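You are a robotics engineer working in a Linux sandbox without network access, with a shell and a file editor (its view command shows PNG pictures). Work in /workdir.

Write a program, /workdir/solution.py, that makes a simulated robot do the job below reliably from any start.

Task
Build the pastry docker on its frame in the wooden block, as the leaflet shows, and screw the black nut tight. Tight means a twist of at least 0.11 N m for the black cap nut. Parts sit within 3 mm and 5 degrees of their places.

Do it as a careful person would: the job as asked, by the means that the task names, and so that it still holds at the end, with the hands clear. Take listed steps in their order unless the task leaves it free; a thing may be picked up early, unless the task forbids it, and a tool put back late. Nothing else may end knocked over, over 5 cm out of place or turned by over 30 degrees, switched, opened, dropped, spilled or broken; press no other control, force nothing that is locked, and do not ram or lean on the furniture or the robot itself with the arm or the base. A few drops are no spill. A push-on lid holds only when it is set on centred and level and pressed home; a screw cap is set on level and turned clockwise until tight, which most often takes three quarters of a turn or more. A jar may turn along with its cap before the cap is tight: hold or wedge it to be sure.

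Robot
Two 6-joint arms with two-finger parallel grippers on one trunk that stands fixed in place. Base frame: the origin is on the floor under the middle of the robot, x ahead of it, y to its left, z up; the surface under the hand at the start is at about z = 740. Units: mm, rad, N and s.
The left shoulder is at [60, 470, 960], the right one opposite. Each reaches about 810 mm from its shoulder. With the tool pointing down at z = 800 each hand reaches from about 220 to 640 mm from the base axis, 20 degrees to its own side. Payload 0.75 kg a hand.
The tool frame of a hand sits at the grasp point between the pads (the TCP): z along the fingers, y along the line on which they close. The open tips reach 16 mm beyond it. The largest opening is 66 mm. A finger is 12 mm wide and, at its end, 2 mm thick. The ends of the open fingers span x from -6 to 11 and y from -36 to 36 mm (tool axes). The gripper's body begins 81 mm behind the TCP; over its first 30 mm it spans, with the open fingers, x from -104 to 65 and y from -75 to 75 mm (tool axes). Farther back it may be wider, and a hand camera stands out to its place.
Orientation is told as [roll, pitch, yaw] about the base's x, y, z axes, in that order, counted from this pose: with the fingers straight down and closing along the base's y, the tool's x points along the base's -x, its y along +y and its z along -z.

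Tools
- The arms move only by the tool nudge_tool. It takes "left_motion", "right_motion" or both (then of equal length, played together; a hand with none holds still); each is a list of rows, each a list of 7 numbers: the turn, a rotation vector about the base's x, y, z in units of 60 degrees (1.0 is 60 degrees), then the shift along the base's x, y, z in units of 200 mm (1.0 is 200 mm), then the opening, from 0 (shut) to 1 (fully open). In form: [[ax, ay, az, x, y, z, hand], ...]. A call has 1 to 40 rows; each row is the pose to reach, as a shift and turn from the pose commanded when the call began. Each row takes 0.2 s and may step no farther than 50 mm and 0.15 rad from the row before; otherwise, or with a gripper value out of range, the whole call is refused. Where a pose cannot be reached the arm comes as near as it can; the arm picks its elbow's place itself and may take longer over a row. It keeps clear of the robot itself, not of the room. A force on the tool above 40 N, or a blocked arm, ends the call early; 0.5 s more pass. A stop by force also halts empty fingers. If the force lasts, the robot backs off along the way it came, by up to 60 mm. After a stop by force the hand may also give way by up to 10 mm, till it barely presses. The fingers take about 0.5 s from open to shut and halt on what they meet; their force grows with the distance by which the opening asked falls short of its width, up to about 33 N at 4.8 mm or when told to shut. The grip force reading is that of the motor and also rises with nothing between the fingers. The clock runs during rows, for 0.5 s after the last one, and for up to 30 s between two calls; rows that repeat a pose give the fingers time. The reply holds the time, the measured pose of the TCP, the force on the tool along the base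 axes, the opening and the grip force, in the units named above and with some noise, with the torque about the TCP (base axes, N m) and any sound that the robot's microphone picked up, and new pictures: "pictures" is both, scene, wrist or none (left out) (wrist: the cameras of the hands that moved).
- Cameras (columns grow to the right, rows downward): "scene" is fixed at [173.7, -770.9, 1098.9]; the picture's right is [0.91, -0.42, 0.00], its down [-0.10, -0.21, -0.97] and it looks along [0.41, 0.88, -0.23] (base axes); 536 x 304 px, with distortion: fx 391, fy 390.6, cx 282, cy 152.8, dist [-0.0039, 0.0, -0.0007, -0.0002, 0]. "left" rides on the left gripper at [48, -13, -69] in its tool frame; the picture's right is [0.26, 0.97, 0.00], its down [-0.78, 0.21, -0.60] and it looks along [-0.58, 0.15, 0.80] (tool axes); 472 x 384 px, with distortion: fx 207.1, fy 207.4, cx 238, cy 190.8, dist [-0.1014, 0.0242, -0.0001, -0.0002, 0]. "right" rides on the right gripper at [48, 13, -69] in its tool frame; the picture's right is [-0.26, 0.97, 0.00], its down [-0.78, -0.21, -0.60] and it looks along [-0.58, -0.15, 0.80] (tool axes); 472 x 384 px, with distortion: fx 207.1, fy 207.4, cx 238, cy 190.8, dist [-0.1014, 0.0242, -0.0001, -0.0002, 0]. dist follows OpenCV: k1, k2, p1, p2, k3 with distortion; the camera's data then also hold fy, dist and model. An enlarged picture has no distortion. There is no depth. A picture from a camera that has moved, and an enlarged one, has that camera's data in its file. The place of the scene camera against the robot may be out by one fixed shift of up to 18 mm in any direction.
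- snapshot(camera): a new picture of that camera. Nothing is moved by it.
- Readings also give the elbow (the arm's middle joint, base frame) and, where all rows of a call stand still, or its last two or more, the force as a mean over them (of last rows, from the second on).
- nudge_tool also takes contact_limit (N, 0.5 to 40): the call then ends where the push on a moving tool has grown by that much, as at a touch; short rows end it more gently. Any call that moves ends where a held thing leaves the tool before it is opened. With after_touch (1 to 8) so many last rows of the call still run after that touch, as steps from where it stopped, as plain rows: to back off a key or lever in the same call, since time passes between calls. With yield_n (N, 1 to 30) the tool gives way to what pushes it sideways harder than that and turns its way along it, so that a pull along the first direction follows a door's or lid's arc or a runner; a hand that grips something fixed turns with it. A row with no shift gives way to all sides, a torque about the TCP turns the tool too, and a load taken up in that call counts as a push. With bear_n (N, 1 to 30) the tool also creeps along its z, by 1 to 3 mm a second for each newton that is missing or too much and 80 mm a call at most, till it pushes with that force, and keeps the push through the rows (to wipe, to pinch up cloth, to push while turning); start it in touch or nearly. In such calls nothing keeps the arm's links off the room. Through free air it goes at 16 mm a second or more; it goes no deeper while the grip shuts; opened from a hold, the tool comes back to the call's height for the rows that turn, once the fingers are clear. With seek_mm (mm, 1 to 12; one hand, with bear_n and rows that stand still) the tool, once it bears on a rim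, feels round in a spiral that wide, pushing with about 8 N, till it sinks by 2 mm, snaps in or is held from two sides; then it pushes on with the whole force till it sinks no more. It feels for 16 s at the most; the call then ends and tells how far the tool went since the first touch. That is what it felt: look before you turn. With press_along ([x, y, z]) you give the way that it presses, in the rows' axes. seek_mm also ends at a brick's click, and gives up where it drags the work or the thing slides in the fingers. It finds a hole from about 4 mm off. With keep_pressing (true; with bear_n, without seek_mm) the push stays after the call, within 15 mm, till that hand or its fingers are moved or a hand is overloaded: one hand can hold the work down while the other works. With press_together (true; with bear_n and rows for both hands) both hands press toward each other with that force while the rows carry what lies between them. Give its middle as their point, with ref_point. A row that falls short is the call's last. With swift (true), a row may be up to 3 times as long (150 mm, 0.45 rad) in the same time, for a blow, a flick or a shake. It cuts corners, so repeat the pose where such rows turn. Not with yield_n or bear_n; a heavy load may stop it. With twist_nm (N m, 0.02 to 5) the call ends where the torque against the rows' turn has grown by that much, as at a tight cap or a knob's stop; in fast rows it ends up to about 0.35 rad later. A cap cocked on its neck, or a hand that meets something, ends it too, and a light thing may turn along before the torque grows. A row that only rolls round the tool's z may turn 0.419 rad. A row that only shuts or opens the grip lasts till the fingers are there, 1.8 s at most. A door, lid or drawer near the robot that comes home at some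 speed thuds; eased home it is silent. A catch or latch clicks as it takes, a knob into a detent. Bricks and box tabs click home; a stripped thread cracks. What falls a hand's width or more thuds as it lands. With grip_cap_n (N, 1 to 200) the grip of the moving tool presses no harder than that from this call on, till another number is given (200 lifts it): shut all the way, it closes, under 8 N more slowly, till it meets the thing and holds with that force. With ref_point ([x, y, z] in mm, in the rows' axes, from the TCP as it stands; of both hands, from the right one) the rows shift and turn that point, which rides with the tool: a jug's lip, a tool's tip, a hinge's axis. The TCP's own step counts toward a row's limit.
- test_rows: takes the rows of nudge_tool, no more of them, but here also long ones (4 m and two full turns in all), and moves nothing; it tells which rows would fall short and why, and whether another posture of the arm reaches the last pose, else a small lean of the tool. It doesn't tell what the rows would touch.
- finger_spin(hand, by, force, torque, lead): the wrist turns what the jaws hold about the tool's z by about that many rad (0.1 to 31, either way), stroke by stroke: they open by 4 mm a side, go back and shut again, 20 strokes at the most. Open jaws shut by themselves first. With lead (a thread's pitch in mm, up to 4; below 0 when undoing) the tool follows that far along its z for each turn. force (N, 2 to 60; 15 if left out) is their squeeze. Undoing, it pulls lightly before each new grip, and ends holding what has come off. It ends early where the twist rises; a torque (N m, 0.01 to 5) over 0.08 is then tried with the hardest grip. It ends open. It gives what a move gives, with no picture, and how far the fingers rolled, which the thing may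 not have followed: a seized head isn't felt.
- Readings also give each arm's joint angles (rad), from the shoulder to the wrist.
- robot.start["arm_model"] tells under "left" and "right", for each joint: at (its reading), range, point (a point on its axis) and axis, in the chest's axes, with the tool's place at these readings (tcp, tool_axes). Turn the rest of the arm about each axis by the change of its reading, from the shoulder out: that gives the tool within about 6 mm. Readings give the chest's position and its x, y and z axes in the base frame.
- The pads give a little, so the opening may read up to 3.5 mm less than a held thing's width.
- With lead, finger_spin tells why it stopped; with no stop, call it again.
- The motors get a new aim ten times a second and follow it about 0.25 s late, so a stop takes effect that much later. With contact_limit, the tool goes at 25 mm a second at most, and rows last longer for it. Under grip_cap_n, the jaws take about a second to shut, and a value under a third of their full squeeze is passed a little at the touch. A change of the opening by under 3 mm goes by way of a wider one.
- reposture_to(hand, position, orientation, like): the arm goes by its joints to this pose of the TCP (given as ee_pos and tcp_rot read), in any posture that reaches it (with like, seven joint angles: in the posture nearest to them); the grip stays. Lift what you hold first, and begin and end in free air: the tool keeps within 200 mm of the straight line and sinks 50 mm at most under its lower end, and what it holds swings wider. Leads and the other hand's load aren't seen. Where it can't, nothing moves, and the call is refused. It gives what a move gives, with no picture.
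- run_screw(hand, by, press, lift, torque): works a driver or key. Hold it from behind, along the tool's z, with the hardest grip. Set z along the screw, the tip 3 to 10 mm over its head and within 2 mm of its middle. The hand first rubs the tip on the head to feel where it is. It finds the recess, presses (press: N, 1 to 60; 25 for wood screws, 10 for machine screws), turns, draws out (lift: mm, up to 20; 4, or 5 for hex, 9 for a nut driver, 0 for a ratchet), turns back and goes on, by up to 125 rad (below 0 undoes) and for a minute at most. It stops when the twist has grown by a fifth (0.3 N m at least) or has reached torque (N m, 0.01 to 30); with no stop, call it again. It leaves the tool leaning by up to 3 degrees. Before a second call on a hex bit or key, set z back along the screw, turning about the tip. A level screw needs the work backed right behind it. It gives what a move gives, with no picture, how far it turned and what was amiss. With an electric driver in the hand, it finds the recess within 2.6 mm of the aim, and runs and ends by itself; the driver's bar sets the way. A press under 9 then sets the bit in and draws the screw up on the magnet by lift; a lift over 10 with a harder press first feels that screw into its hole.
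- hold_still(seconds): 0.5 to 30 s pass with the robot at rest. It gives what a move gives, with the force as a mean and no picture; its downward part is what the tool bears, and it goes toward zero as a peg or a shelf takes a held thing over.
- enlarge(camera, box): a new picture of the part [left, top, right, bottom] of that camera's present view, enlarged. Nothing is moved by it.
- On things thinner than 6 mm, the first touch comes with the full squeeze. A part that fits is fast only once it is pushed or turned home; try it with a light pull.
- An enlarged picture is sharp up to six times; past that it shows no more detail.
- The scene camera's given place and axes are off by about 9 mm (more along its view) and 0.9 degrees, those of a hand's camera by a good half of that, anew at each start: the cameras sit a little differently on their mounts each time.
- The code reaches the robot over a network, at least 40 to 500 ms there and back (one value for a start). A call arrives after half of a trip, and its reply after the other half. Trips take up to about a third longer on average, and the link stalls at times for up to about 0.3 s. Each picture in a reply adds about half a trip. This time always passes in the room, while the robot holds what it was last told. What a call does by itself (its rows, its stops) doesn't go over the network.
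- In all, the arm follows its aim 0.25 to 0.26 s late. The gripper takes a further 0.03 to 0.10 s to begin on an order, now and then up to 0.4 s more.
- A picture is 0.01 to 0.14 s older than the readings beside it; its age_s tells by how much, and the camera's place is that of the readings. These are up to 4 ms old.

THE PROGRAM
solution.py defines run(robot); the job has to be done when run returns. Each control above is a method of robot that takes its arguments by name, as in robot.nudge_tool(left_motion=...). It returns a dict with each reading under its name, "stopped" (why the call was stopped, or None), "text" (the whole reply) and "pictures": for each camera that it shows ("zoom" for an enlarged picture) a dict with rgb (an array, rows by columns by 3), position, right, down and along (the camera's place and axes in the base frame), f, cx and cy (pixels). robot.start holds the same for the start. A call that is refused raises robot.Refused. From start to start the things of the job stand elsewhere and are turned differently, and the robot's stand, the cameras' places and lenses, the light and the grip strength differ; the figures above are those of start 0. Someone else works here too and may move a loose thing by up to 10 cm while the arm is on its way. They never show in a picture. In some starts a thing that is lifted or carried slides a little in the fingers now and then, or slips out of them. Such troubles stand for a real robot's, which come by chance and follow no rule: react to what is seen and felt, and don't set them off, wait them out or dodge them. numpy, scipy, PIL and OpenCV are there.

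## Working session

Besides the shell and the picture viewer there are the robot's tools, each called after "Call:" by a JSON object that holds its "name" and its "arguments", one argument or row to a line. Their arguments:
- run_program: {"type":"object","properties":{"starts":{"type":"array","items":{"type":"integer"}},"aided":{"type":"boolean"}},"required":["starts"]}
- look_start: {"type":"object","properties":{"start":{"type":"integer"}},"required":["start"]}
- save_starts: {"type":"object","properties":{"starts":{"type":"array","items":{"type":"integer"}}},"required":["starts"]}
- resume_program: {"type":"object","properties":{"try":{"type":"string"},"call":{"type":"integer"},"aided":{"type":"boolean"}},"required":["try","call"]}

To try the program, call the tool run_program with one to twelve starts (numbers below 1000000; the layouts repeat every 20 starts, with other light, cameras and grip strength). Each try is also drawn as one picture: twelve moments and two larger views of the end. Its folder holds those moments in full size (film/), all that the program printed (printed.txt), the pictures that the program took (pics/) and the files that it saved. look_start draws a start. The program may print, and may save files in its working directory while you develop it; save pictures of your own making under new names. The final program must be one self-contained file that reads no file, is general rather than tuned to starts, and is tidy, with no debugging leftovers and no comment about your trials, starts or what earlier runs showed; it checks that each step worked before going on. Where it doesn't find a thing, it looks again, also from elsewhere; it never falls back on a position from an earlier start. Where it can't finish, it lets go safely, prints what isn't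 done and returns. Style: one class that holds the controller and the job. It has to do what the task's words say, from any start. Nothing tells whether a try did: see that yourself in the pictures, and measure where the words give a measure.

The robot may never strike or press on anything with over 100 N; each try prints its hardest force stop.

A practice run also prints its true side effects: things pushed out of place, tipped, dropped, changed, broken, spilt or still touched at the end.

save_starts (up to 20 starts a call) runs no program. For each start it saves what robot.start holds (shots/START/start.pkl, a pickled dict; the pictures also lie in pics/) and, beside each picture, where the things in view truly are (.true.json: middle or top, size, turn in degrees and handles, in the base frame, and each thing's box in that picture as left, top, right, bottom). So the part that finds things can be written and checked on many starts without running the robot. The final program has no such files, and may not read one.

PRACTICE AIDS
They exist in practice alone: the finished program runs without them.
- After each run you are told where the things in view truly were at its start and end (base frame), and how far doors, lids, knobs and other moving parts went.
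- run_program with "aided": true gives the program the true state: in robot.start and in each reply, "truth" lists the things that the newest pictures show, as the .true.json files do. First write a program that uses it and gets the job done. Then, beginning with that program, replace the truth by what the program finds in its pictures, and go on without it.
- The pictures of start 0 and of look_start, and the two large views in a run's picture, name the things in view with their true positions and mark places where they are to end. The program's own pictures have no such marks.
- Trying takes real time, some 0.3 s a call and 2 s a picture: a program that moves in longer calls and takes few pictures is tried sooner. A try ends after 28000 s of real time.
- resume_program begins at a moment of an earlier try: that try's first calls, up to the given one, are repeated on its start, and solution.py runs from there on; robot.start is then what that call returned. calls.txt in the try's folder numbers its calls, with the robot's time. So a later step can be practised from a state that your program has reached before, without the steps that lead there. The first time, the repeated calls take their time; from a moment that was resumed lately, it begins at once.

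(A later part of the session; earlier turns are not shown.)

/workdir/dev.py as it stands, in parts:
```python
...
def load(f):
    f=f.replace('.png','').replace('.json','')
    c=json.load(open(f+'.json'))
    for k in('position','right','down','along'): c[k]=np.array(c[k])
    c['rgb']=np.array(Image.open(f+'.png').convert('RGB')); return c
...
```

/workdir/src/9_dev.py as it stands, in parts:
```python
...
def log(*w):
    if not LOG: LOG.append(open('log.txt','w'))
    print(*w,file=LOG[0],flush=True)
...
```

```bash
cd /workdir && cat src/3_ctrl.py; cat src/9_dev.py; cat x8.py; cat mk.sh
```

```text
# ------------------------------------------------------------------------------------------- robot

class Docker:
    """The controller and the job. Hand poses are those of the point between the fingers' ends."""

    def __init__(self, robot):
        self.robot = robot
        self.reading = robot.start
        self.arms = [self.new_arm(name) for name in ("left", "right")]
        self.builder, self.helper = self.arms
        self.working = None
        self.spotted, self.rejected = [], []
        self.tip = self.handle = None
        self.level = 0

    # ---- arms

    def new_arm(self, name):
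        start = self.robot.start
        model, lens = start["arm_model"][name], start["pictures"][name]
        chest = pose(start["chest position"], np.array(start["chest axes"]).T)
        tool = pose(model["tcp"], Rotation.from_matrix(np.array(model["tool_axes"]).T).as_matrix())
        arm = SimpleNamespace(
            name=name, lens=lens, home=chest @ tool @ pose(FINGERTIPS), home_joints=np.array(model["at"])[JOINTS],
            points=carry(chest, model["point"])[JOINTS], axes=unit(np.array(model["axis"])[JOINTS] @ chest[:3, :3].T),
            offsets=np.zeros(6), camera_twist=np.zeros(3), things=[], calibrated=False,
            aim=None, push=np.zeros(6), extra_lag=np.zeros((2, 6)), opening=FULL_OPENING)
        arm.shoulder, arm.joints = arm.points[1], arm.home_joints
        arm.wrist = carry(inverse(arm.home), arm.points[4])
        arm.nominal_mount = inverse(self.read_pose(arm)) @ self.camera_pose(lens)
        arm.mount = arm.nominal_mount
        return arm

    def read_pose(self, arm):
        axes = Rotation.from_euler("xyz", self.reading[arm.name + "_tcp_rot"]).as_matrix() @ TOOL_DOWN
        return pose(self.reading[arm.name + "_ee_pos"], axes) @ pose(FINGERTIPS)

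    def take(self, reading):
        self.reading = reading
        for arm in self.arms:
            arm.joints = solve_joints(arm, self.read_pose(arm), np.array(reading[arm.name + "_joint angles"])[JOINTS])

    def hand(self, arm, joints=None):
        """Where the hand truly is, as far as the calibration tells."""
        return chain(arm, (arm.joints if joints is None else joints) + arm.offsets)[0]

    def heading_to(self, arm, point):
        return np.arctan2(point[1] - arm.shoulder[1], point[0] - arm.shoulder[0])

    def lag(self, arm, joints, push):
        """How far each joint's aim has to lead it: by its sag, and by its friction the way it is pushed."""
        reach = np.linalg.norm((chain(arm, joints)[0][:3, 3] - arm.shoulder)[:2])
        sag = np.array([0, -3.8e-5 * reach, -0.010, 0, -0.001, 0])
        return sag + push * FRICTION + (arm.extra_lag[0] * (1 - push) + arm.extra_lag[1] * (1 + push)) / 2

    def regain_aim(self, arm):
        """Gives the arm a known aim at its present place; all rows are counted from the aim."""
        arm.push = np.zeros(6)
        arm.aim = chain(arm, arm.joints + self.lag(arm, arm.joints, arm.push))[0] @ pose(-FINGERTIPS)
        angles = Rotation.from_matrix(arm.aim[:3, :3] @ TOOL_DOWN).as_euler("xyz")
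        self.take(self.robot.reposture_to(hand=arm.name, position=arm.aim[:3, 3].tolist(), orientation=angles.tolist(),
                                          like=list(self.reading[arm.name + "_joint angles"])))

    def send(self, arm, aims, **options):
        """Plays tool aims as rows. Tells whether they ended early."""
        for first in range(0, len(aims), 40):
            batch, rows = aims[first:first + 40], []
            for aim in batch:
                change = gap(arm.aim, aim)
                rows.append([*(change[3:] / (60 * DEG)), *(change[:3] / 200), arm.opening / FULL_OPENING])
            self.take(self.robot.nudge_tool(**{arm.name + "_motion": np.array(rows).tolist()}, **options))
            arm.aim = batch[-1]
            strayed = np.linalg.norm(gap(self.read_pose(arm), arm.aim @ pose(FINGERTIPS))[:3]) > 40
            if self.reading["stopped"] or strayed or "out of reach" in self.reading["text"]:
                self.regain_aim(arm)
                return True
        return False

    def glide(self, arm, *goals, pace=26.0, free=True, **options):
        """Moves the hand along straight lines through the goals, at about pace mm a row.

        Each joint's aim leads it by its lag. In free air, what is then missed improves the lags."""
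        if arm.opening == 0 and not self.holding(arm):
            self.set_opening(arm, FULL_OPENING)
        start, path = self.hand(arm), []
        for goal in goals:
            change = gap(start, goal)
            count = int(max(np.linalg.norm(change[:3]), 250 * np.linalg.norm(change[3:])) / pace) + 1
            path += [between(start, goal, k / count) for k in range(1, count + 1)]
            start = goal
        last = path[-2] if len(path) > 1 else self.hand(arm)
        path[-1:] = [between(last, start, share) for share in (0.65, 0.92, 1.0)]
        joints, aims = arm.joints, [arm.aim]
        for step in path:
            wanted = solve_joints(arm, within_reach(arm, step), joints + arm.offsets) - arm.offsets
            arm.push, joints = np.clip(arm.push + (wanted - joints) / 0.0005, -1, 1), wanted
            aim = chain(arm, joints + self.lag(arm, joints, arm.push))[0] @ pose(-FINGERTIPS)
            count = int((np.linalg.norm(gap(aims[-1], aim).reshape(2, 3), axis=1) / (48, 0.14)).max()) + 1
            aims += [between(aims[-1], aim, k / count) for k in range(1, count + 1)]
        stopped = self.send(arm, aims[1:], **options)
        if free and not stopped:
            shares = np.array([1 - arm.push, 1 + arm.push]) / 2
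            arm.extra_lag = np.clip(arm.extra_lag + 0.2 * shares * (joints - arm.joints), -0.015, 0.015)
        return stopped

    def settle(self, arm, goal, within, tries=5):
        """Glides to a pose and corrects until the hand is within (across, in height) mm of it."""
        for _ in range(tries):
            self.glide(arm, goal)
            miss = gap(self.hand(arm), goal)
            self.note("settle", miss[:3], miss[3:] / DEG)
            if np.hypot(miss[0], miss[1]) < within[0] and abs(miss[2]) < within[1]:
                return True
        return False

    def holding(self, arm):
        """Whether the shut fingers hold a part, and not nothing or the thin axle."""
        return arm.opening == 0 and self.reading[arm.name + "_grip_width"] > 12

    def set_opening(self, arm, opening, **options):
        arm.opening = float(np.clip(opening, 0, FULL_OPENING))
        self.send(arm, [arm.aim] * 2, **options)
        return self.reading[arm.name + "_grip_width"]

    # ---- cameras

    @staticmethod
    def camera_pose(picture):
        axes = np.c_[picture["right"], picture["down"], picture["along"]]
        return pose(picture["position"], Rotation.from_matrix(axes).as_matrix())

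    def camera(self, arm, joints=None):
        return self.hand(arm, joints) @ pose(0, turn(arm.camera_twist)) @ arm.mount

    def as_view(self, arm, picture, joints):
        bend = picture.get("dist", (0.0, 0.0))
        return SimpleNamespace(rgb=np.float32(picture["rgb"]), frame=self.camera(arm, joints), joints=joints,
                               f=picture["f"], centre=np.array([picture["cx"], picture["cy"]]), k1=bend[0], k2=bend[1])

    def look(self, arm, point=None, radius=None):
        """A picture of the hand's camera: all of it, or enlarged to show radius mm around a point."""
        if point is None:
            picture = self.robot.snapshot(camera=arm.name)["pictures"][arm.name]
        else:
            whole = self.as_view(arm, arm.lens, arm.joints)
            size = np.array(whole.rgb.shape[1::-1])
            pixels = project(whole, point + radius * np.r_[whole.frame[:3, :2].T, -whole.frame[:3, :2].T])
            half = size * np.clip((np.ptp(pixels, axis=0) / size).max(), 1 / 6, 0.9) / 2
            middle = np.clip(project(whole, point), half, size - half)
            box = np.r_[middle - half, middle + half].round().astype(int).tolist()
            picture = self.robot.enlarge(camera=arm.name, box=box)["pictures"]["zoom"]
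        read = self.camera_pose(picture) @ inverse(arm.nominal_mount)
        return self.as_view(arm, picture, solve_joints(arm, read, arm.joints))

    def find_camera(self, arm):
        """Measures how the camera sits on its mount, by the open fingers that it sees."""
        hand = self.hand(arm)
        view = self.look(arm, hand[:3, 3], 45)
        fingers, score = locate(view, "fingers", [hand], 14, (20, 0.002))
        self.seen(view, "fingers", fingers, score)
        if score > GOOD_FIT["fingers"]:
            arm.mount = shifted(arm.mount, -carry(inverse(hand), fingers[:3, 3]))
        return score > GOOD_FIT["fingers"]

    def viewpoint(self, arm, point, distance, heading=None, lean=LEAN):
        """A hand pose from which the camera sees a point at that distance, clear of the fingers."""
        axes = leaning(self.heading_to(arm, point) if heading is None else heading, lean)
        return pose(point - axes @ (arm.mount[:3, 3] + distance * unit(np.array([-0.25, -arm.mount[1, 3] / distance, 1]))), axes)

    def note(self, *words):
        pass

    def seen(self, view, kind, frame, score):
        pass

    def measure(self, arm, kind, guesses, slack, spread=(20, 0.01)):
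        """Enlarges a thing near its guessed poses. Gives the joint angles and its pose before the camera, or None."""
        middle = carry(guesses[0], [0, 0, HEIGHT.get(kind, -10) / 2])
        view = self.look(arm, middle, WIDTH.get(kind, 18) / 2 + slack + 4)
        frame, score = locate(view, kind, guesses, slack, spread)
        self.seen(view, kind, frame, score)
        return (view.joints, inverse(view.frame) @ frame) if score > GOOD_FIT[kind] else None

    def placed(self, arm, found):
        """The pose in the room of what was measured."""
        return self.camera(arm, found[0]) @ found[1]

    def sight(self, arm, thing, slack):
        """Measures a resting thing anew and lets that improve the calibration. Tells whether it was there."""
        spread = (20, 0.15 if thing.kind == "wheel" else 0.01)
        guesses = [thing.frame] if thing.sightings and slack < 8 else any_spin(thing.kind, thing.frame)
        found = self.measure(arm, thing.kind, guesses, slack, spread)
        if found is None:
            return False
        frame = self.placed(arm, found)
        if arm.calibrated and np.linalg.norm(gap(thing.frame, frame)[:3]) > 4:
            thing.sightings = []
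        if not arm.calibrated or tilt_of(frame) < 2 * DEG:
            if not thing.sightings:
                arm.things.append(SimpleNamespace(kind=thing.kind, sightings=thing.sightings))
            thing.sightings.append(found)
            if thing.kind == "wheel" or len(thing.sightings) > 1:
                self.calibrate(arm)
        thing.frame = self.placed(arm, found)
        return True

    def calibrate(self, arm):
        """Fits the joints' offsets and the camera's twist so that things seen stay put and wheels lie level."""
        usual = DEG * np.array([0.1, 2, 2, 4, 4, 4, 0.5, 0.5, 0.5])

        def misses(values):
            arm.offsets, arm.camera_twist = values[:6], values[6:]
            found = [values / usual]
            for thing in arm.things:
                frames = np.array([self.placed(arm, found) for found in thing.sightings])
                if len(frames) > 1:
                    found.append((frames[:, :3, 3] - frames[:, :3, 3].mean(0)) / (0.35, 0.35, 0.5))
                if len(frames) and thing.kind == "wheel":
                    spins = wrapped(np.array([spin_of(frame) - spin_of(frames[0]) for frame in frames]), PITCH)
                    found += [frames[:, :2, 2] / (0.15 * DEG), (spins - spins.mean()) / (0.25 * DEG)]
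            return np.concatenate([np.ravel(miss) for miss in found])

        fit = least_squares(misses, np.r_[arm.offsets, arm.camera_twist], x_scale=usual, loss="soft_l1",
                            f_scale=2.0, ftol=1e-3, max_nfev=25)
        misses(fit.x)
        self.note("calibration", fit.x / DEG, "rms", float(np.sqrt(np.mean(fit.fun ** 2))))


import pickle, time
from PIL import Image
np.set_printoptions(precision=2, suppress=True, linewidth=220)
LOG=[]
def log(*w):
    if not LOG: LOG.append(open('log.txt','w'))
    print(*w,file=LOG[0],flush=True)
class Spy:
    def __init__(s, robot):
        s.robot=robot; s.start=robot.start; s.Refused=robot.Refused; s.n=0; s.t=0; s.truth=robot.start.get('truth'); s.log=[]
    def __getattr__(s, name):
        def f(**k):
            r=getattr(s.robot,name)(**k); s.n+=1; s.t=r.get('time',s.t)
            if r.get('truth'): s.truth=r['truth']
            s.log.append((s.n,name,k,{a:b for a,b in r.items() if a not in('pictures','text')}))
            if r.get('stopped'): log('  [%d] STOPPED'%s.n,name,r['stopped'])
            extra=[l for l in r['text'].split('\n') if not l.startswith(('time','left_','right_','chest','left joints','right joints')) and 'it has an f' not in l and l.strip()] if name not in('snapshot',) else []
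            if extra: log('  [%d] %s:'%(s.n,name),' | '.join(extra)[:400])
            return r
        return f
class Dev(Docker):
    def __init__(s, robot):
        s.fits=[]
        super().__init__(Spy(robot))
    def note(s,*w):
        if w[0]=='=== LEVEL': s.save('level%d'%w[1])
        log('[%d %.0fs]'%(s.robot.n,s.robot.t),*[round(x,2) if isinstance(x,float) else x for x in w])
    def seen(s,view,kind,frame,score):
        s.note('seen',kind,frame[:3,3],'axis',np.degrees(frame[:2,2]),'score',float(score))
        if kind in WIDTH: s.true(kind,frame[:3,3])
        s.fits.append(dict(n=s.robot.n,kind=kind,frame=frame,score=score,cam=view.frame,joints=view.joints,f=view.f,centre=view.centre))
        im=np.clip(view.rgb,0,255).astype('uint8').copy(); Image.fromarray(im).save('raw_%03d.png'%s.robot.n)
        _,px,_,_,outer=traced(view,kind,frame)
        for u,o in zip(px,outer): cv2.circle(im,tuple(np.round(np.clip(u,-99,999)).astype(int)),0 if kind=='tip' else 1,(0,255,0) if o else (0,120,255),-1)
        cv2.putText(im,'%d %s %.2f'%(s.robot.n,kind,score),(4,376),0,.6,(255,255,255),1)
        Image.fromarray(im).save('fit_%03d_%s.jpg'%(s.robot.n,kind),quality=88)
    def dump(s):
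        pickle.dump(dict(fits=s.fits,log=s.robot.log,arms=[{k:v for k,v in vars(a).items() if k!='lens'} for a in s.arms]),open('log.pkl','wb'))
    def save(s,tag):
        for a in s.arms: a.lens={k:(v if k!='rgb' else np.zeros(v.shape,'uint8')) for k,v in a.lens.items()}
        st={k:v for k,v in vars(s).items() if k not in('robot','fits','reading')}
        open('state_%03d_%s.z'%(s.robot.n,tag),'wb').write(zlib.compress(pickle.dumps((s.robot.n,st))))
    def true(s,kind,near=None):
        c=[t for t in (s.robot.truth or []) if kind in t['name']]
        if c:
            near=s.hand(s.builder)[:3,3] if near is None else near
            t=min(c,key=lambda t:np.linalg.norm(np.array(t['centre'])-near)); s.note('   TRUE',t['name'],t['centre'],'tilt',t.get('tilt'),'yaw',t.get('yaw'))
import zlib,base64
def restore(robot,blob):
    d=Dev.__new__(Dev); d.fits=[]; d.robot=Spy(robot)
    d.robot.n,st=pickle.loads(zlib.decompress(base64.b64decode(blob))); vars(d).update(st)
    d.take(robot.start if 'left_ee_pos' in robot.start else d.robot.hold_still(seconds=.5)); return d
def run(robot):
    d=Dev(robot)
    try: d.run()
    finally: d.dump()
#!/bin/bash
cat src/[1-8]*.py src/9_dev.py > solution.py
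if [ -n "$2" ]; then echo "BLOB='$(base64 -w0 $2)'" >> solution.py; fi
cat $1 >> solution.py
python -c "import solution"
```

```bash
cd /workdir && cat src/1_geom.py src/2_vision.py src/2b_blobs.py
```

```text
"""Builds the pastry docker: wheels and spacers in turn onto the axle, then the cap nut, screwed tight.

The arms are soft and their readings are off by several degrees, so all fine work is measured with
the hand cameras: outlines of the parts are fitted to enlarged pictures, and the same fits calibrate
the arms as the job goes on. Lengths are in mm, angles in rad.
"""
from types import SimpleNamespace

import cv2
import numpy as np
from scipy.ndimage import map_coordinates
from scipy.optimize import least_squares
from scipy.spatial.transform import Rotation

DEG = np.pi / 180
UP = np.array([0.0, 0.0, 1.0])
TOOL_DOWN = np.diag([-1.0, 1.0, -1.0])
TABLE_Z = 740.0

# The leaflet's order, and the parts' measures. A part's origin is the middle of its underside.
ORDER = ("wheel", "spacer", "wheel", "spacer", "wheel", "spacer", "wheel", "nut")
WIDTH = {"wheel": 51.0, "spacer": 19.0, "nut": 26.0}
HEIGHT = {"wheel": 10.0, "spacer": 10.0, "nut": 17.0}
GRIP_HEIGHT = {"wheel": 3.0, "spacer": 3.8, "nut": 6.0}
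GOOD_FIT = {"wheel": 0.38, "spacer": 0.38, "nut": 0.48, "tip": 0.52, "collar": 0.55, "fingers": 0.6,
            "fallen": 0.5}
PITCH = 30 * DEG
FALLEN = 45 * DEG
AXLE_LENGTH = 81.5
HANDLE_HEIGHT = 78.0

# The nut: how far below the tip its underside lies when set on and when home, the swing of the hand
# to each side in a stroke, and the twists (N m) that it must have and that are aimed at.
NUT_SET_ON, NUT_HOME = 3.5, 9.5
STROKE = 50 * DEG
STROKE_LEAN = 31 * DEG
TIGHT, AIMED_TWIST = 0.11, 0.23

# Weights of red, green and blue that make a part brighter than whatever lies behind it.
TINT = {"wheel": (-0.75, 0.0, 1.0), "spacer": (0.7, -1.0, 0.0), "nut": (-0.6, -0.6, 0.3),
        "collar": (-0.9, 0.0, 1.0), "tip": (-0.9, 0.0, 1.0), "fingers": (-0.5, -0.3, 0.0)}

# The arms: the joints that move, how far friction holds each behind its aim, and where the fingers end.
JOINTS = [0, 1, 3, 4, 5, 6]
FRICTION = np.array([0.0046, 0.0135, 0.007, 0.0025, 0.003, 0.005])
FINGERTIPS = np.array([3.4, 0.0, 16.0])
FULL_OPENING = 66.0
LEAN = 24 * DEG
REACH = 675.0
ARM_LENGTH, WRIST_REACH, WRIST_BEND = 606.0, 584.0, 0.17


# ---------------------------------------------------------------------------------------- geometry

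def turn(vector):
    return cv2.Rodrigues(np.array(vector, float))[0]


def turn_of(matrix):
    return Rotation.from_matrix(matrix).as_rotvec()


def unit(vector):
    return vector / np.maximum(np.linalg.norm(vector, axis=-1, keepdims=True), 1e-9)


def swing(start, end):
    """The shortest turn that takes one direction into another."""
    axis = np.cross(start, end)
    return turn(unit(axis) * np.arctan2(np.linalg.norm(axis), np.dot(start, end)))


def pose(position, axes=np.eye(3)):
    matrix = np.eye(4)
    matrix[:3, :3], matrix[:3, 3] = axes, position
    return matrix


def inverse(frame):
    return pose(-frame[:3, :3].T @ frame[:3, 3], frame[:3, :3].T)


def carry(frame, points):
    return np.asarray(points, float) @ frame[:3, :3].T + frame[:3, 3]


def shifted(frame, shift):
    return pose(frame[:3, 3] + shift, frame[:3, :3])


def gap(start, end):
    """Shift and turn from one pose to another, along the base's axes."""
    return np.r_[end[:3, 3] - start[:3, 3], turn_of(end[:3, :3] @ start[:3, :3].T)]


def spin_of(frame):
    level = swing(frame[:3, 2], UP) @ frame[:3, 0]
    return np.arctan2(level[1], level[0])


def spin_to(start, end):
    return np.arctan2(end[1] - start[1], end[0] - start[0])


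def upright(frame):
    return pose(frame[:3, 3], turn(UP * spin_of(frame)))


def wrapped(angle, period):
    return (angle + period / 2) % period - period / 2


def tilt_of(frame):
    return np.arccos(np.clip(frame[2, 2], -1, 1))


def between(start, end, share):
    change = gap(start, end) * share
    return pose(start[:3, 3] + change[:3], turn(change[3:]) @ start[:3, :3])


def leaning(heading, lean):
    """Tool axes with the jaws level and the fingers leaning out along a heading."""
    return turn(UP * heading) @ turn([0, -lean, 0]) @ TOOL_DOWN


def chain(arm, joints):
    """The pose of the fingertips at these joint angles, and how it changes with each joint."""
    frame, axes, points = np.eye(4), [], []
    for axis, point, angle in zip(arm.axes, arm.points, joints - arm.home_joints):
        axes.append(frame[:3, :3] @ axis)
        points.append(carry(frame, point))
        rotation = turn(axis * angle)
        frame = frame @ pose(point - rotation @ point, rotation)
    frame, axes = frame @ arm.home, np.array(axes)
    return frame, np.r_[np.cross(axes, frame[:3, 3] - points).T, axes.T]


def within_reach(arm, goal):
    """The goal, with the fingers leaning out if the wrist would not get there, or back if it would come straight."""
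    for _ in range(90):
        wrist = carry(goal, arm.wrist) - arm.shoulder
        stretch, outward = np.linalg.norm(wrist), unit(np.cross(wrist, UP))
        forearm = turn(-outward * np.arccos(min(stretch / ARM_LENGTH, 1))) @ unit(wrist)
        if stretch < WRIST_REACH and np.linalg.norm(np.cross(goal[:3, 2], forearm)) > WRIST_BEND:
            break
        goal = pose(goal[:3, 3], turn(outward * (0.5 if stretch > WRIST_REACH else -0.5) * DEG) @ goal[:3, :3])
    return goal


def solve_joints(arm, goal, joints):
    """Joint angles near the given ones that bring the fingertips to a pose, the elbow kept bent."""
    scale = np.repeat([1.0, 200.0], 3)
    for _ in range(40):
        frame, slopes = chain(arm, joints)
        miss, slopes = gap(frame, goal) * scale, slopes * scale[:, None]
        if np.linalg.norm(miss) < 0.01:
            break
        step = np.linalg.solve(slopes.T @ slopes + 4 * np.eye(6), slopes.T @ miss)
        joints = joints + step * min(1.0, 0.25 / np.abs(step).max())
        joints[2] = max(joints[2], 0.25)
    return joints


# ---------------------------------------------------------------------------------------- pictures

def project(view, points):
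    """Pixels at which points appear. A view holds a picture, its lens data and its camera's pose."""
    local = carry(inverse(view.frame), points)
    flat = local[..., :2] / np.maximum(local[..., 2:], 1e-3)
    square = np.minimum((flat ** 2).sum(-1, keepdims=True), 3.0)
    return view.centre + view.f * flat * (1 + view.k1 * square + view.k2 * square ** 2)


def rays(view, pixels):
    bent = (np.asarray(pixels, float) - view.centre) / view.f
    flat = bent
    for _ in range(8):
        square = (flat ** 2).sum(-1, keepdims=True)
        flat = bent / (1 + view.k1 * square + view.k2 * square ** 2)
    return unit(np.concatenate([flat, np.ones_like(flat[..., :1])], -1) @ view.frame[:3, :3].T)


def on_level(view, pixels, height):
    """Where the rays through these pixels meet the level plane at that height."""
    eye, way = view.frame[:3, 3], rays(view, pixels)
    return eye + way * (height - eye[2]) / np.minimum(way[..., 2:], -0.05)


def arc(radius, height, angles):
    """Points of a level circle and their tangents."""
    cos, sin = np.cos(angles), np.sin(angles)
    return np.c_[radius * cos, radius * sin, 0 * cos + height], np.c_[-sin, cos, 0 * cos]


def flanks(low, high, eye, count):
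    """The two outline edges of an upright cone between two (radius, height) pairs."""
    slope = (high[0] - low[0]) / (high[1] - low[1])
    spread = np.arccos(np.clip((low[0] + slope * (eye[2] - low[1])) / np.hypot(eye[0], eye[1]), -1, 1))
    angles = np.arctan2(eye[1], eye[0]) + np.array([spread, -spread])
    foot, head = arc(*low, angles)[0], arc(*high, angles)[0]
    points = foot[:, None] + (head - foot)[:, None] * np.linspace(0, 1, count)[:, None]
    return points.reshape(-1, 3), np.repeat((head - foot) * [[1], [-1]], count, axis=0)


def spikes(eye):
    """Outline of the outer half of a wheel's spikes, without what the hub hides."""
    points, tangents = [], []
    for angle in np.arange(12) * PITCH:
        out = np.array([np.cos(angle), np.sin(angle), 0.0])
        spike = pose([0, 0, 5], np.c_[np.cross(UP, out), UP, out])
        local = carry(inverse(spike), eye)
        facing = np.arctan2(local[1], local[0]) + np.pi * (local[2] > 25.5)
        sides, end = flanks((2.38, 20.5), (1.45, 24.7), local, 4), arc(1.28, 25.5, facing + np.array([-0.4, 0, 0.4]))
        points.append(carry(spike, np.r_[sides[0], end[0]]))
        tangents.append(np.r_[sides[1], end[1] * (1 if local[2] > 25.5 else -1)] @ spike[:3, :3].T)
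    points, tangents = np.concatenate(points), np.concatenate(tangents)
    at_top = points + (eye - points) * (10 - points[:, 2:]) / (eye[2] - points[:, 2:])
    free = np.hypot(at_top[:, 0], at_top[:, 1]) > 16.2
    return points[free], tangents[free]


def dome(eye, angles):
    """Points and tangents where the line of sight grazes the nut's dome."""
    out, along = arc(1, 0, angles)
    rise = np.arctan2(10 - out @ eye, eye[2] - 15)
    rise = np.clip(rise if eye[2] > 0 else rise + np.pi, 0.835, 1.172)
    return out * 18.3 * np.cos(rise)[:, None] + np.outer(18.3 * np.sin(rise) - 0.57, UP), along


def finger_edges():
    """Outline of the open fingers, from the middle between their ends."""
    points, tangents = [], []
    for side in (1, -1):
        for start, way in (((5.05, 34.68, 0), (4.16, 8.6, -20)), ((5.05, 33, 0), (-10.1, 0, 0)),
                           ((-5.05, 33, 0), (-7.75, 2.12, -25))):
            points.append((np.array(start) + np.outer(np.linspace(0.1, 0.9, 12), way)) * [1, side, 1])
            tangents.append(np.tile(np.multiply(way, [side, 1, side]) * (1 if way[0] < 0 else -1), (12, 1)))
    return np.concatenate(points), np.concatenate(tangents)


def outline(kind, eye):
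    """A thing's edges as seen from the eye: points, tangents, and which are outer edges."""
    near = np.arctan2(eye[1], eye[0])
    far, half, full = near + np.pi, np.linspace(-1, 1, 30), np.arange(30) * np.pi / 15
    if kind == "wheel":
        outer, inner = [spikes(eye)], [arc(15.6, 10, far + 1.3 * half), arc(4.26, 10, full)]
    elif kind == "spacer":
        outer = [arc(9.1, 10, far + 0.8 * half), arc(9.5, 0.4, near + 1.35 * half), flanks((9.5, 1), (9.5, 9), eye, 8)]
        inner = [arc(4.26, 10, full)]
    elif kind == "nut" and eye[2] < 0:
        rims = [dome(eye, near + 1.2 * half), arc(12.54, 0, far + 1.2 * half)]
        outer = [(points, -tangents) for points, tangents in rims] + [flanks((12.6, 1), (12.6, 10), eye, 15)]
        inner = [arc(2.9, 0.9, full)]
    elif kind == "nut":
        outer = [dome(eye, far + 1.2 * half), arc(12.54, 0, near + 1.2 * half), arc(12.24, 11.42, near + 1.3 * half),
                 flanks((12.6, 1), (12.6, 10), eye, 15)]
        inner = []
    elif kind == "fingers":
        outer, inner = [finger_edges()], []
    elif kind == "collar":
        outer, inner = [arc(9, 0, far + np.sign(half) * 0.5 + 2.6 * half)], []
    else:
        outer = []
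        inner = [flanks((2.95, -10.6), (2.95, -2), eye, 16), arc(1.97, 0, full),
                 arc(2.95, -11.1, near + 1.2 * half[::2])]
    points, tangents = (np.concatenate(column) for column in zip(*(outer + inner)))
    return points, tangents, np.arange(len(points)) < sum(len(edge[0]) for edge in outer)


def traced(view, kind, frame):
    """A posed thing's edge points, their pixels, their outward normals in space and in the picture."""
    eye = view.frame[:3, 3]
    points, tangents, outer = outline(kind, carry(inverse(frame), eye))
    points = carry(frame, points)
    normals = np.cross(points - eye, tangents @ frame[:3, :3].T)
    across = normals @ view.frame[:3, :2]
    size = np.maximum(np.linalg.norm(across, axis=1, keepdims=True), 1e-9)
    return points, project(view, points), normals / size, across / size, outer


def search_outline(view, kind, guesses, slack):
    """Slides each guessed pose across the picture by up to slack, to where it meets most edges.

    Gives the poses so found, the best first."""
    eye = view.frame[:3, 3]
    per_mm = view.f / max(carry(inverse(view.frame), guesses[0][:3, 3])[2], 80)
    cell = max(1.0, per_mm * (0.2 if kind == "tip" else 0.4))
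    small = cv2.resize(cv2.GaussianBlur(view.rgb, (0, 0), cell), None, fx=1 / cell, fy=1 / cell)
    reach = int(slack * per_mm / cell) + 1
    pad = 2 * reach + 1
    slopes = np.stack([cv2.Sobel(small, -1, 1, 0), cv2.Sobel(small, -1, 0, 1)]) / 8
    slopes = np.pad(slopes, ((0, 0), (pad, pad), (pad, pad), (0, 0)))
    tinted, cap = slopes @ np.float32(TINT[kind]), 0.03 * view.rgb.mean()
    plain = slopes[..., 0 if kind != "wheel" else 1]
    found = []
    for guess in guesses:
        _, pixels, _, across, outer = traced(view, kind, guess)
        total = np.zeros((pad, pad), np.float32)
        corners = np.round((pixels + 0.5) / cell - 0.5).astype(int) + pad - reach
        for (u, v), (nu, nv), is_outer in zip(corners, np.float32(across), outer):
            window = (tinted if is_outer else plain)[:, max(v, 0):v + pad, max(u, 0):u + pad]
            if window.shape[1:] == total.shape:
                slope = window[0] * nu + window[1] * nv
                total += np.clip(-slope if is_outer else np.abs(slope), 0, cap)
        v, u = np.unravel_index(total.argmax(), total.shape)
        middle = guess[:3, 3]
        way = rays(view, project(view, middle) + (np.array([u, v]) - reach) * cell)
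        axes = swing(unit(middle - eye), way) @ guess[:3, :3]
        found.append((total[v, u] / len(pixels), pose(eye + way * np.linalg.norm(middle - eye), axes)))
    return [frame for _, frame in sorted(found, key=lambda entry: -entry[0])]


def edge_offsets(image, tint, pixels, across, outer, reach):
    """How far along its normal the picture's edge lies from each pixel, and how clear it is (0 to 1)."""
    steps = np.arange(-reach - 1, reach + 1.01, 0.5)
    beside = across[:, ::-1] * [1, -1]
    spots = (pixels[:, None, None] + across[:, None, None] * steps[:, None, None]
             + beside[:, None, None] * np.array([[-1.5], [0.0], [1.5]]))
    colours = np.stack([map_coordinates(image[..., c], [spots[..., 1], spots[..., 0]], order=1,
                                        mode="nearest").mean(2) for c in range(3)], -1)
    change, steps = colours[:, 2:] - colours[:, :-2], steps[1:-1]
    strength = np.where(outer[:, None], -change @ np.array(tint), np.linalg.norm(change, axis=2) / 1.5)
    peak = np.clip((strength * np.exp(-0.7 * (steps / reach) ** 2)).argmax(1), 1, len(steps) - 2)
    before, top, after = (strength[np.arange(len(peak)), peak + k] for k in (-1, 0, 1))
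    inside = ((pixels > 2) & (pixels < np.array(image.shape[1::-1]) - 3)).all(1)
    valid = inside & (top >= before) & (top >= after) & (top > 0)
    offsets = steps[peak] + valid * 0.25 * (before - after) / np.minimum(before - 2 * top + after, -1e-6)
    return offsets, valid * top ** 2 / (top ** 2 + (0.015 * image.mean()) ** 2)


def fit_outline(view, kind, frame, prior, spread):
    """Refines a pose on the picture's edges, held to the prior within spread (mm, rad).

    Gives the pose and the share of the outline that lies on a clear edge."""
    image = cv2.GaussianBlur(view.rgb, (0, 0), 0.9)
    hold = np.repeat(1 / np.array(spread, float) ** 2, 3)
    coarse = 2.2 if kind == "nut" else 1.0
    for reach in coarse * np.array([9, 7, 5, 4, 3, 3, 2.5]):
        points, pixels, normals, across, outer = traced(view, kind, frame)
        offsets, clear = edge_offsets(image, TINT[kind], pixels, across, outer, reach)
        scale = view.f / carry(inverse(view.frame), points)[:, 2:]
        slopes = scale * np.c_[normals, np.cross(points - frame[:3, 3], normals)]
        to_prior, step = gap(frame, prior), np.zeros(6)
        to_prior[3:] = turn_of(swing(frame[:3, 2], prior[:3, 2]))
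        for _ in range(5):
            weighted = slopes.T * clear / (1 + ((offsets - slopes @ step) / (0.3 * reach)) ** 2)
            step = np.linalg.solve(weighted @ slopes + np.diag(hold), weighted @ offsets + hold * to_prior)
        frame = pose(frame[:3, 3] + step[:3], turn(step[3:]) @ frame[:3, :3])
    misses = offsets - slopes @ step
    return frame, float(np.mean(clear * (np.abs(misses) < 1.3 * coarse)))


def locate(view, kind, guesses, slack, spread):
    """Finds a thing near one of its guessed poses in an enlarged picture. Gives its pose and the fit's score."""
    if kind == "nut":
        view = SimpleNamespace(**{**vars(view), "rgb": np.sqrt(255 * view.rgb)})
    eye = view.frame[:3, 3]
    depths = np.linspace(-0.18, 0.18, 13) if kind == "fingers" else (-0.06, -0.03, 0.0, 0.03, 0.06)
    starts = search_outline(view, kind, [shifted(guess, (guess[:3, 3] - eye) * depth)
                                         for guess in guesses for depth in depths], slack)
    fits = [fit_outline(view, kind, start, max(guesses, key=lambda guess: guess[:3, 2] @ start[:3, 2]), spread)
            for start in starts[:3] + guesses[:1]]
    return max(fits, key=lambda fit: fit[1])


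def any_spin(kind, frame):
    """Guesses for a thing of which it is not known how it is turned about its axis."""
    return [frame @ pose(0, turn(UP * PITCH * k / 6)) for k in range(6 if kind == "wheel" else 1)]


def resting_poses(kind, place, eye):
    """Guesses, in groups, for a spacer or nut at a place: upright, on its side, and for a nut on its dome."""
    axes = [axis for axis in arc(1, 0, np.arange(20) * np.pi / 10)[0] if kind == "nut" or axis @ (eye - place) > 0]
    on_side = [pose(place + UP * WIDTH[kind] / 2 - axis * HEIGHT[kind] / 2, swing(UP, axis)) for axis in axes]
    return [[pose(place)], on_side] + [[pose(place + UP * HEIGHT[kind], TOOL_DOWN)]] * (kind == "nut")


def patches(view, kind, height, widths, lengths):
    """Patches that stand out from their surroundings in a kind's colour, laid on the level plane at that height.

    Gives the middle, length and direction of each. Many thresholds are tried, as cameras have colour casts."""
    rgb = cv2.GaussianBlur(view.rgb, (0, 0), 0.6)
    red, green, blue = np.log(np.moveaxis(rgb / np.percentile(rgb[..., 0], 75), -1, 0) + 0.04)
    if kind == "wheel":
        cue, levels, contrast = blue - red + np.minimum(blue + 0.9, 0), np.arange(-0.6, 0, 0.05), 0.1
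    elif kind == "nut":
        cue, levels, contrast = blue - 2 * red, np.arange(-0.2, 1.1, 0.15), 0.35
    else:
        cue, levels, contrast = red - green, np.arange(0.45, 0.95, 0.12), 0.1
    found = []
    for level in levels:
        for contour in cv2.findContours(np.uint8(cue > level), cv2.RETR_LIST, cv2.CHAIN_APPROX_NONE)[0]:
            if not 20 < -cv2.contourArea(contour, True) < 20000:
                continue
            middle, sides, angle = cv2.minAreaRect(np.float32(on_level(view, contour[:, 0], height)[:, :2]))
            if not (widths[0] < min(sides) < widths[1] and lengths[0] < max(sides) < lengths[1]
                    and np.linalg.norm(middle - view.frame[:2, 3]) < 420):
                continue
            patch = cv2.drawContours(np.zeros(cue.shape, np.uint8), [contour], 0, 1, -1)
            around = cv2.dilate(patch, np.ones((11, 11))) > cv2.dilate(patch, np.ones((5, 5)))
            margin = min(np.median(cue[patch > 0]) - level, level - np.percentile(cue[around], 60))
            if margin > contrast:
                angle = (angle + 90 * (sides[1] > sides[0])) * DEG
                found.append((margin, np.array([*middle, height]), max(sides), np.array([np.cos(angle), np.sin(angle), 0])))
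    return [entry[1:] for entry in sorted(found, key=lambda entry: -entry[0])]


def spot_parts(view, kind):
    """Rough places of what a wide picture shows in the colour and size of a part, or of two wheels that touch."""
    width, places = WIDTH[kind], []
    single = 1.15 * width + 1.3 * HEIGHT[kind]
    for middle, length, way in patches(view, kind, TABLE_Z + 5 + HEIGHT[kind] / 2, (0.6 * width, single),
                                       (0, 2.2 * width if kind == "wheel" else single)):
        for side in (0,) if length < single else (1, -1):
            place = middle + side * way * (length - width) / 2 - UP * HEIGHT[kind] / 2
            if all(np.linalg.norm(place - other) > 0.6 * width for other in places):
                places.append(place)
    return places
```

```bash
cd /workdir && ls runs/021_start34 | grep -v "^raw\|^fit\|^state" | head; grep -n "twist\|nut from tip\|STOPPED" runs/021_start34/log.txt | cut -c1-150 | tail -50; cat runs/021_start34/printed.txt | tail -5
```

```text
calls.txt
film
film.png
log.pkl
log.txt
pics
printed.txt
solution.py
408:[404 672s] nut from tip [-0.65 -0.91 -3.37]
409:[406 678s] twist [-0.02, -0.01, 0.08] [-5.3, 3.5, 0.6]
412:[409 683s] nut from tip [-0.78 -0.58 -2.99]
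413:[411 689s] twist [0.05, 0.0, 0.03] [-5.0, 3.7, 0.7]
416:[414 694s] nut from tip [ 1.19  0.56 -3.82]
417:[416 700s] twist [0.0, 0.09, 0.04] [-5.2, 4.4, 1.6]
420:[419 705s] nut from tip [ 0.16 -0.72 -3.76]
421:[421 711s] twist [-0.04, -0.03, 0.07] [-4.8, 3.4, -1.0]
424:[424 716s] nut from tip [-0.26  0.21 -3.92]
425:[426 722s] twist [0.01, -0.01, 0.1] [-4.0, 3.6, 0.0]
428:[429 727s] nut from tip [ 0.52  0.23 -4.8 ]
429:[431 733s] twist [0.0, 0.01, 0.08] [-4.0, 3.6, 0.6]
432:[434 738s] nut from tip [-1.51 -0.73 -4.69]
433:[436 744s] twist [-0.03, -0.05, 0.12] [-4.5, 2.8, -0.8]
436:[439 749s] nut from tip [-0.75  0.85 -4.65]
437:[441 755s] twist [-0.07, -0.07, 0.05] [-3.5, 1.5, -0.9]
440:[444 760s] nut from tip [-0.25 -0.49 -4.99]
441:[446 766s] twist [0.0, 0.03, 0.02] [-4.3, 4.4, 0.5]
444:[449 771s] nut from tip [ 1.05 -0.59 -5.55]
445:[451 778s] twist [-0.07, 0.0, 0.03] [-4.4, 3.8, 0.1]
448:[454 783s] nut from tip [-0.09 -0.15 -5.39]
449:[456 789s] twist [0.01, -0.05, 0.09] [-4.7, 2.2, 0.3]
452:[459 794s] nut from tip [ 0.37 -0.08 -5.52]
453:[461 800s] twist [-0.02, 0.0, 0.03] [-5.0, 4.2, -0.3]
456:[464 805s] nut from tip [ 2.11  0.31 -6.8 ]
457:[466 812s] twist [-0.03, 0.09, 0.07] [-6.3, 3.4, 0.8]
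460:[469 817s] nut from tip [-0.6  -0.34 -6.7 ]
461:[471 823s] twist [-0.03, -0.02, 0.08] [-3.9, 2.1, -1.3]
464:[474 828s] nut from tip [-2.3  -0.14 -6.67]
465:[476 834s] twist [-0.01, -0.01, 0.05] [-3.9, 2.8, -1.4]
468:[479 839s] nut from tip [ 0.95 -0.08 -7.28]
469:[481 846s] twist [0.01, 0.08, 0.05] [-5.8, 5.3, 1.3]
472:[484 851s] nut from tip [-0.6  -0.34 -7.05]
473:[486 858s] twist [0.0, -0.1, 0.05] [-4.5, 3.2, 0.0]
476:[489 863s] nut from tip [-0.64 -0.25 -7.45]
477:[491 870s] twist [0.0, 0.0, 0.03] [-4.0, 3.2, 0.1]
480:[494 875s] nut from tip [ 0.5   0.24 -7.79]
481:[496 881s] twist [-0.03, -0.05, 0.1] [-5.0, 2.7, 0.5]
484:[499 886s] nut from tip [ 0.81 -0.25 -8.21]
485:[501 893s] twist [0.01, -0.01, 0.07] [-4.7, 2.5, -0.6]
488:[504 898s] nut from tip [ 0.19 -0.07 -8.  ]
489:[506 904s] twist [0.03, -0.02, 0.04] [-4.2, 4.6, 0.2]
492:[509 909s] nut from tip [ 0.9   0.31 -8.44]
493:  [511] STOPPED nudge_tool stopped in row 4 (left hand): the torque grew by the amount asked; the commanded pose is now the measured one
497:[515 917s] nut from tip [-1.93  1.88 -8.78]
498:[517 920s] twist [0.09, -0.04, 0.22] [4.3, -3.1, -0.6]
499:[518 922s] twist [0.11, -0.09, 0.2] [3.8, -4.4, 0.8]
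500:[519 924s] twist [0.08, -0.01, 0.18] [4.2, -4.4, 0.8]
501:[520 925s] twist [0.07, -0.04, 0.28] [4.4, -3.5, -1.7]
The nut bears a twist of 0.18 N m.
The docker is built and its nut is tight.
```

```bash
cd /workdir && grep "DROP\|TIP UP" runs/021_*/log.txt | cut -c1-150
```

```text
runs/021_start21/log.txt:[90 161s] DROP spacer  [570.49 126.72 892.07]
runs/021_start21/log.txt:[201 350s] DROP wheel  [ 576.07 -220.61  854.85]
runs/021_start21/log.txt:[257 460s] DROP spacer  [437.   -48.45 893.23]
runs/021_start21/log.txt:[293 535s] DROP spacer tilted [414.3  -33.41 859.72]
runs/021_start23/log.txt:[252 462s] DROP spacer  [403.92  15.87 870.6 ]
runs/021_start23/log.txt:[269 487s] DROP spacer  [437.48  18.08 895.84]
runs/021_start23/log.txt:[285 512s] DROP spacer  [510.16  51.25 896.21]
runs/021_start23/log.txt:[301 537s] DROP spacer  [483.91  38.1  895.36]
runs/021_start32/log.txt:[55 94s] DROP wheel  [543.55  90.49 896.49]
runs/021_start32/log.txt:[77 130s] DROP wheel  [541.09 101.8  897.28]
runs/021_start32/log.txt:[162 261s] DROP spacer tilted [385.63 -18.37 816.88]
runs/021_start32/log.txt:[180 292s] DROP spacer  [474.23  30.36 896.95]
runs/021_start33/log.txt:[80 140s] DROP spacer  [559.97 120.44 895.82]
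runs/021_start33/log.txt:[151 259s] DROP spacer  [523.21  68.7  881.51]
runs/021_start33/log.txt:[241 398s] DROP spacer tilted [378.51 -56.24 803.31]
runs/021_start33/log.txt:[340 583s] DROP spacer  [ 512.53 -110.93  894.86]
runs/021_start34/log.txt:[101 161s] DROP wheel  [547.9   72.23 908.37]
runs/021_start34/log.txt:[148 236s] DROP spacer  [406.86 -91.88 788.43]
runs/021_start34/log.txt:[184 308s] DROP spacer  [553.9   74.61 910.65]
runs/021_start34/log.txt:[207 340s] DROP spacer  [532.91  59.85 891.89]
runs/021_start34/log.txt:[376 628s] DROP nut  [544.92  98.19 896.26]
runs/021_start35/log.txt:[56 104s] DROP wheel  [533.24  74.52 891.62]
runs/021_start35/log.txt:[129 228s] DROP wheel  [537.94  56.09 909.19]
runs/021_start35/log.txt:[176 313s] DROP spacer tilted [361.28   4.79 790.22]
runs/021_start35/log.txt:[248 449s] DROP wheel  [503.25  46.01 893.84]
runs/021_start36/log.txt:[55 102s] DROP wheel  [534.51  93.82 894.51]
runs/021_start36/log.txt:[119 210s] DROP wheel  [540.78  63.08 909.04]
runs/021_start36/log.txt:[165 296s] DROP spacer tilted [359.23   8.5  782.98]
runs/021_start36/log.txt:[183 332s] DROP spacer  [412.81  20.58 871.2 ]
runs/021_start36/log.txt:[339 636s] DROP nut  [531.85 156.77 899.49]
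runs/021_start37/log.txt:[79 131s] DROP spacer  [534.07  63.32 909.12]
runs/021_start37/log.txt:[114 183s] DROP spacer  [387.84 -50.27 787.59]
runs/021_start37/log.txt:[195 323s] TIP UP spacer [411.83 596.43 748.32] [-0.47 -0.88 -0.  ]
runs/021_start37/log.txt:[243 403s] DROP wheel  [ 340.   -128.12  791.46]
runs/021_start37/log.txt:[262 443s] DROP wheel  [364.27  -3.53 771.99]
runs/021_start38/log.txt:[175 327s] DROP wheel  [435.36 -89.3  895.64]
runs/021_start38/log.txt:[250 489s] DROP spacer  [473.39  34.34 896.56]
runs/021_start38/log.txt:[268 519s] DROP spacer  [525.61  59.78 897.61]
runs/021_start38/log.txt:[291 558s] DROP spacer  [529.21  63.25 897.69]
runs/021_start39/log.txt:[55 105s] DROP wheel  [536.29  53.42 906.3 ]
runs/021_start39/log.txt:[151 260s] DROP wheel  [578.21 163.74 896.8 ]
runs/021_start39/log.txt:[166 287s] DROP wheel  [534.17  55.58 908.98]
runs/021_start39/log.txt:[212 370s] DROP spacer  [369.34 -29.58 791.94]
runs/021_start39/log.txt:[377 694s] DROP nut  [517.02 199.78 872.06]
runs/021_start39/log.txt:[396 727s] DROP nut  [532.03  55.96 915.61]
runs/021_start39/log.txt:[409 746s] TIP UP nut [484.76 163.12 764.28] [0.52 0.85 0.1 ]
```

```bash
cd /workdir && cat > t17.py <<'E'
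import pickle,sys,glob,numpy as np
for d in sys.argv[1:]:
    L=pickle.load(open(d+'/log.pkl','rb'))['log']
    print(d)
    out=[]
    for n,name,k,r in L[-42:]:
        t=r.get('truth') or []
        nut=[x for x in t if 'nut' in x['name']]
        fr=[x for x in t if 'frame' in x['name']]
        s='%d %s'%(n,name[:5])
        if nut: s+=' nut z %s yaw %s'%(nut[0]['centre'][2],nut[0].get('yaw'))
        if fr: s+=' fr %s'%fr[0].get('yaw')
        if name=='nudge_tool': s+=' tq %.2f w %.1f f %.0f yawtcp %.0f'%(r['left_torque'][2],r['left_grip_width'],r['left_finger_force'],np.degrees(r['left_tcp_rot'][2]))
        if r.get('stopped'): s+=' STOP'
        out.append(s)
    print('\n'.join(out))
E
python t17.py runs/021_start34; sed -n 492,520p runs/021_start34/log.txt | cut -c1-160
```

```text
runs/021_start34
483 nudge nut z 865.0 yaw 136.0 fr -92.0 tq -0.02 w 39.7 f 0 yawtcp 11
484 enlar nut z 865.0 yaw 136.0 fr -92.0
485 nudge nut z 865.0 yaw 136.0 fr -92.0 tq -0.08 w 24.9 f 19 yawtcp 11
486 nudge nut z 865.0 yaw 37.0 fr -92.0 tq 0.05 w 24.9 f 19 yawtcp -89
487 nudge nut z 865.0 yaw 37.0 fr -92.0 tq 0.02 w 39.9 f 0 yawtcp -89
488 nudge nut z 865.0 yaw 37.0 fr -92.0 tq -0.04 w 39.9 f 0 yawtcp 11
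489 enlar nut z 865.0 yaw 37.0 fr -92.0
490 nudge nut z 865.0 yaw 37.0 fr -92.0 tq -0.07 w 24.8 f 19 yawtcp 11
491 nudge nut z 865.0 yaw -63.0 fr -92.0 tq 0.03 w 24.8 f 19 yawtcp -89
492 nudge nut z 865.0 yaw -63.0 fr -92.0 tq 0.00 w 39.9 f 0 yawtcp -89
493 nudge nut z 865.0 yaw -63.0 fr -92.0 tq -0.05 w 39.9 f 0 yawtcp 11
494 enlar nut z 865.0 yaw -63.0 fr -92.0
495 nudge nut z 865.0 yaw -63.0 fr -92.0 tq -0.06 w 24.7 f 18 yawtcp 11
496 nudge nut z 864.0 yaw -163.0 fr -92.0 tq 0.10 w 24.7 f 18 yawtcp -89
497 nudge nut z 864.0 yaw -163.0 fr -92.0 tq 0.04 w 39.6 f 0 yawtcp -89
498 nudge nut z 864.0 yaw -163.0 fr -92.0 tq -0.01 w 39.6 f 0 yawtcp 11
499 enlar nut z 864.0 yaw -163.0 fr -92.0
500 nudge nut z 864.0 yaw -163.0 fr -92.0 tq -0.04 w 25.0 f 18 yawtcp 11
501 nudge nut z 864.0 yaw 99.0 fr -92.0 tq 0.07 w 24.9 f 19 yawtcp -89
502 nudge nut z 864.0 yaw 99.0 fr -92.0 tq 0.01 w 39.9 f 0 yawtcp -90
503 nudge nut z 864.0 yaw 99.0 fr -92.0 tq -0.02 w 39.9 f 0 yawtcp 11
504 enlar nut z 864.0 yaw 99.0 fr -92.0
505 nudge nut z 864.0 yaw 99.0 fr -92.0 tq -0.05 w 25.1 f 19 yawtcp 11
506 nudge nut z 864.0 yaw 0.0 fr -92.0 tq 0.04 w 25.1 f 19 yawtcp -89
507 nudge nut z 864.0 yaw 0.0 fr -92.0 tq -0.01 w 39.8 f 0 yawtcp -89
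508 nudge nut z 864.0 yaw 0.0 fr -92.0 tq -0.07 w 39.8 f 0 yawtcp 11
509 enlar nut z 864.0 yaw 0.0 fr -92.0
510 nudge nut z 864.0 yaw 0.0 fr -92.0 tq -0.06 w 24.3 f 18 yawtcp 11
511 nudge nut z 864.0 yaw -23.0 fr -92.0 tq -0.04 w 24.3 f 18 yawtcp -10 STOP
512 repos nut z 864.0 yaw -23.0 fr -92.0
513 nudge nut z 864.0 yaw -23.0 fr -92.0 tq -0.02 w 39.6 f 0 yawtcp -10
514 nudge nut z 864.0 yaw -23.0 fr -92.0 tq 0.06 w 39.6 f 0 yawtcp -18
515 enlar nut z 864.0 yaw -23.0 fr -92.0
516 nudge nut z 864.0 yaw -22.0 fr -92.0 tq -0.02 w 24.5 f 33 yawtcp -18
517 nudge nut z 864.0 yaw -25.0 fr -92.0 tq 0.22 w 24.5 f 34 yawtcp -20
518 nudge nut z 864.0 yaw -28.0 fr -92.0 tq 0.20 w 24.5 f 33 yawtcp -23
519 nudge nut z 864.0 yaw -31.0 fr -92.0 tq 0.18 w 24.5 f 32 yawtcp -26
520 nudge nut z 864.0 yaw -31.0 fr -92.0 tq 0.28 w 24.5 f 33 yawtcp -29
521 nudge nut z 864.0 yaw -31.0 fr -92.0 tq 0.04 w 42.0 f 0 yawtcp -29
522 nudge nut z 864.0 yaw -31.0 fr -92.0 tq 0.03 w 42.0 f 0 yawtcp -28
523 enlar nut z 864.0 yaw -31.0 fr -92.0
524 nudge nut z 864.0 yaw -31.0 fr -92.0 tq 0.00 w 66.0 f 0 yawtcp -20
[509 909s] nut from tip [ 0.9   0.31 -8.44]
  [511] STOPPED nudge_tool stopped in row 4 (left hand): the torque grew by the amount asked; the commanded pose is now the measured one
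  [511] nudge_tool: stopped in row 4 (left hand): the torque grew by the amount asked; the commanded pose is now the measured one
[515 917s] seen nut [547.64  74.85 857.48] axis [ 0.84 -0.62] score 0.58
[515 917s]    TRUE black cap nut [540.0, 64.0, 864.0] tilt 1 yaw -23.0
[515 917s] nut from tip [-1.93  1.88 -8.78]
[517 920s] twist [0.09, -0.04, 0.22] [4.3, -3.1, -0.6]
[518 922s] twist [0.11, -0.09, 0.2] [3.8, -4.4, 0.8]
[519 924s] twist [0.08, -0.01, 0.18] [4.2, -4.4, 0.8]
[520 925s] twist [0.07, -0.04, 0.28] [4.4, -3.5, -1.7]
[523 929s] seen nut [547.86  75.37 857.66] axis [ 1.36 -0.64] score 0.65
[523 929s]    TRUE black cap nut [540.0, 64.0, 864.0] tilt 0 yaw -31.0
[523 929s] === LEVEL 8
```

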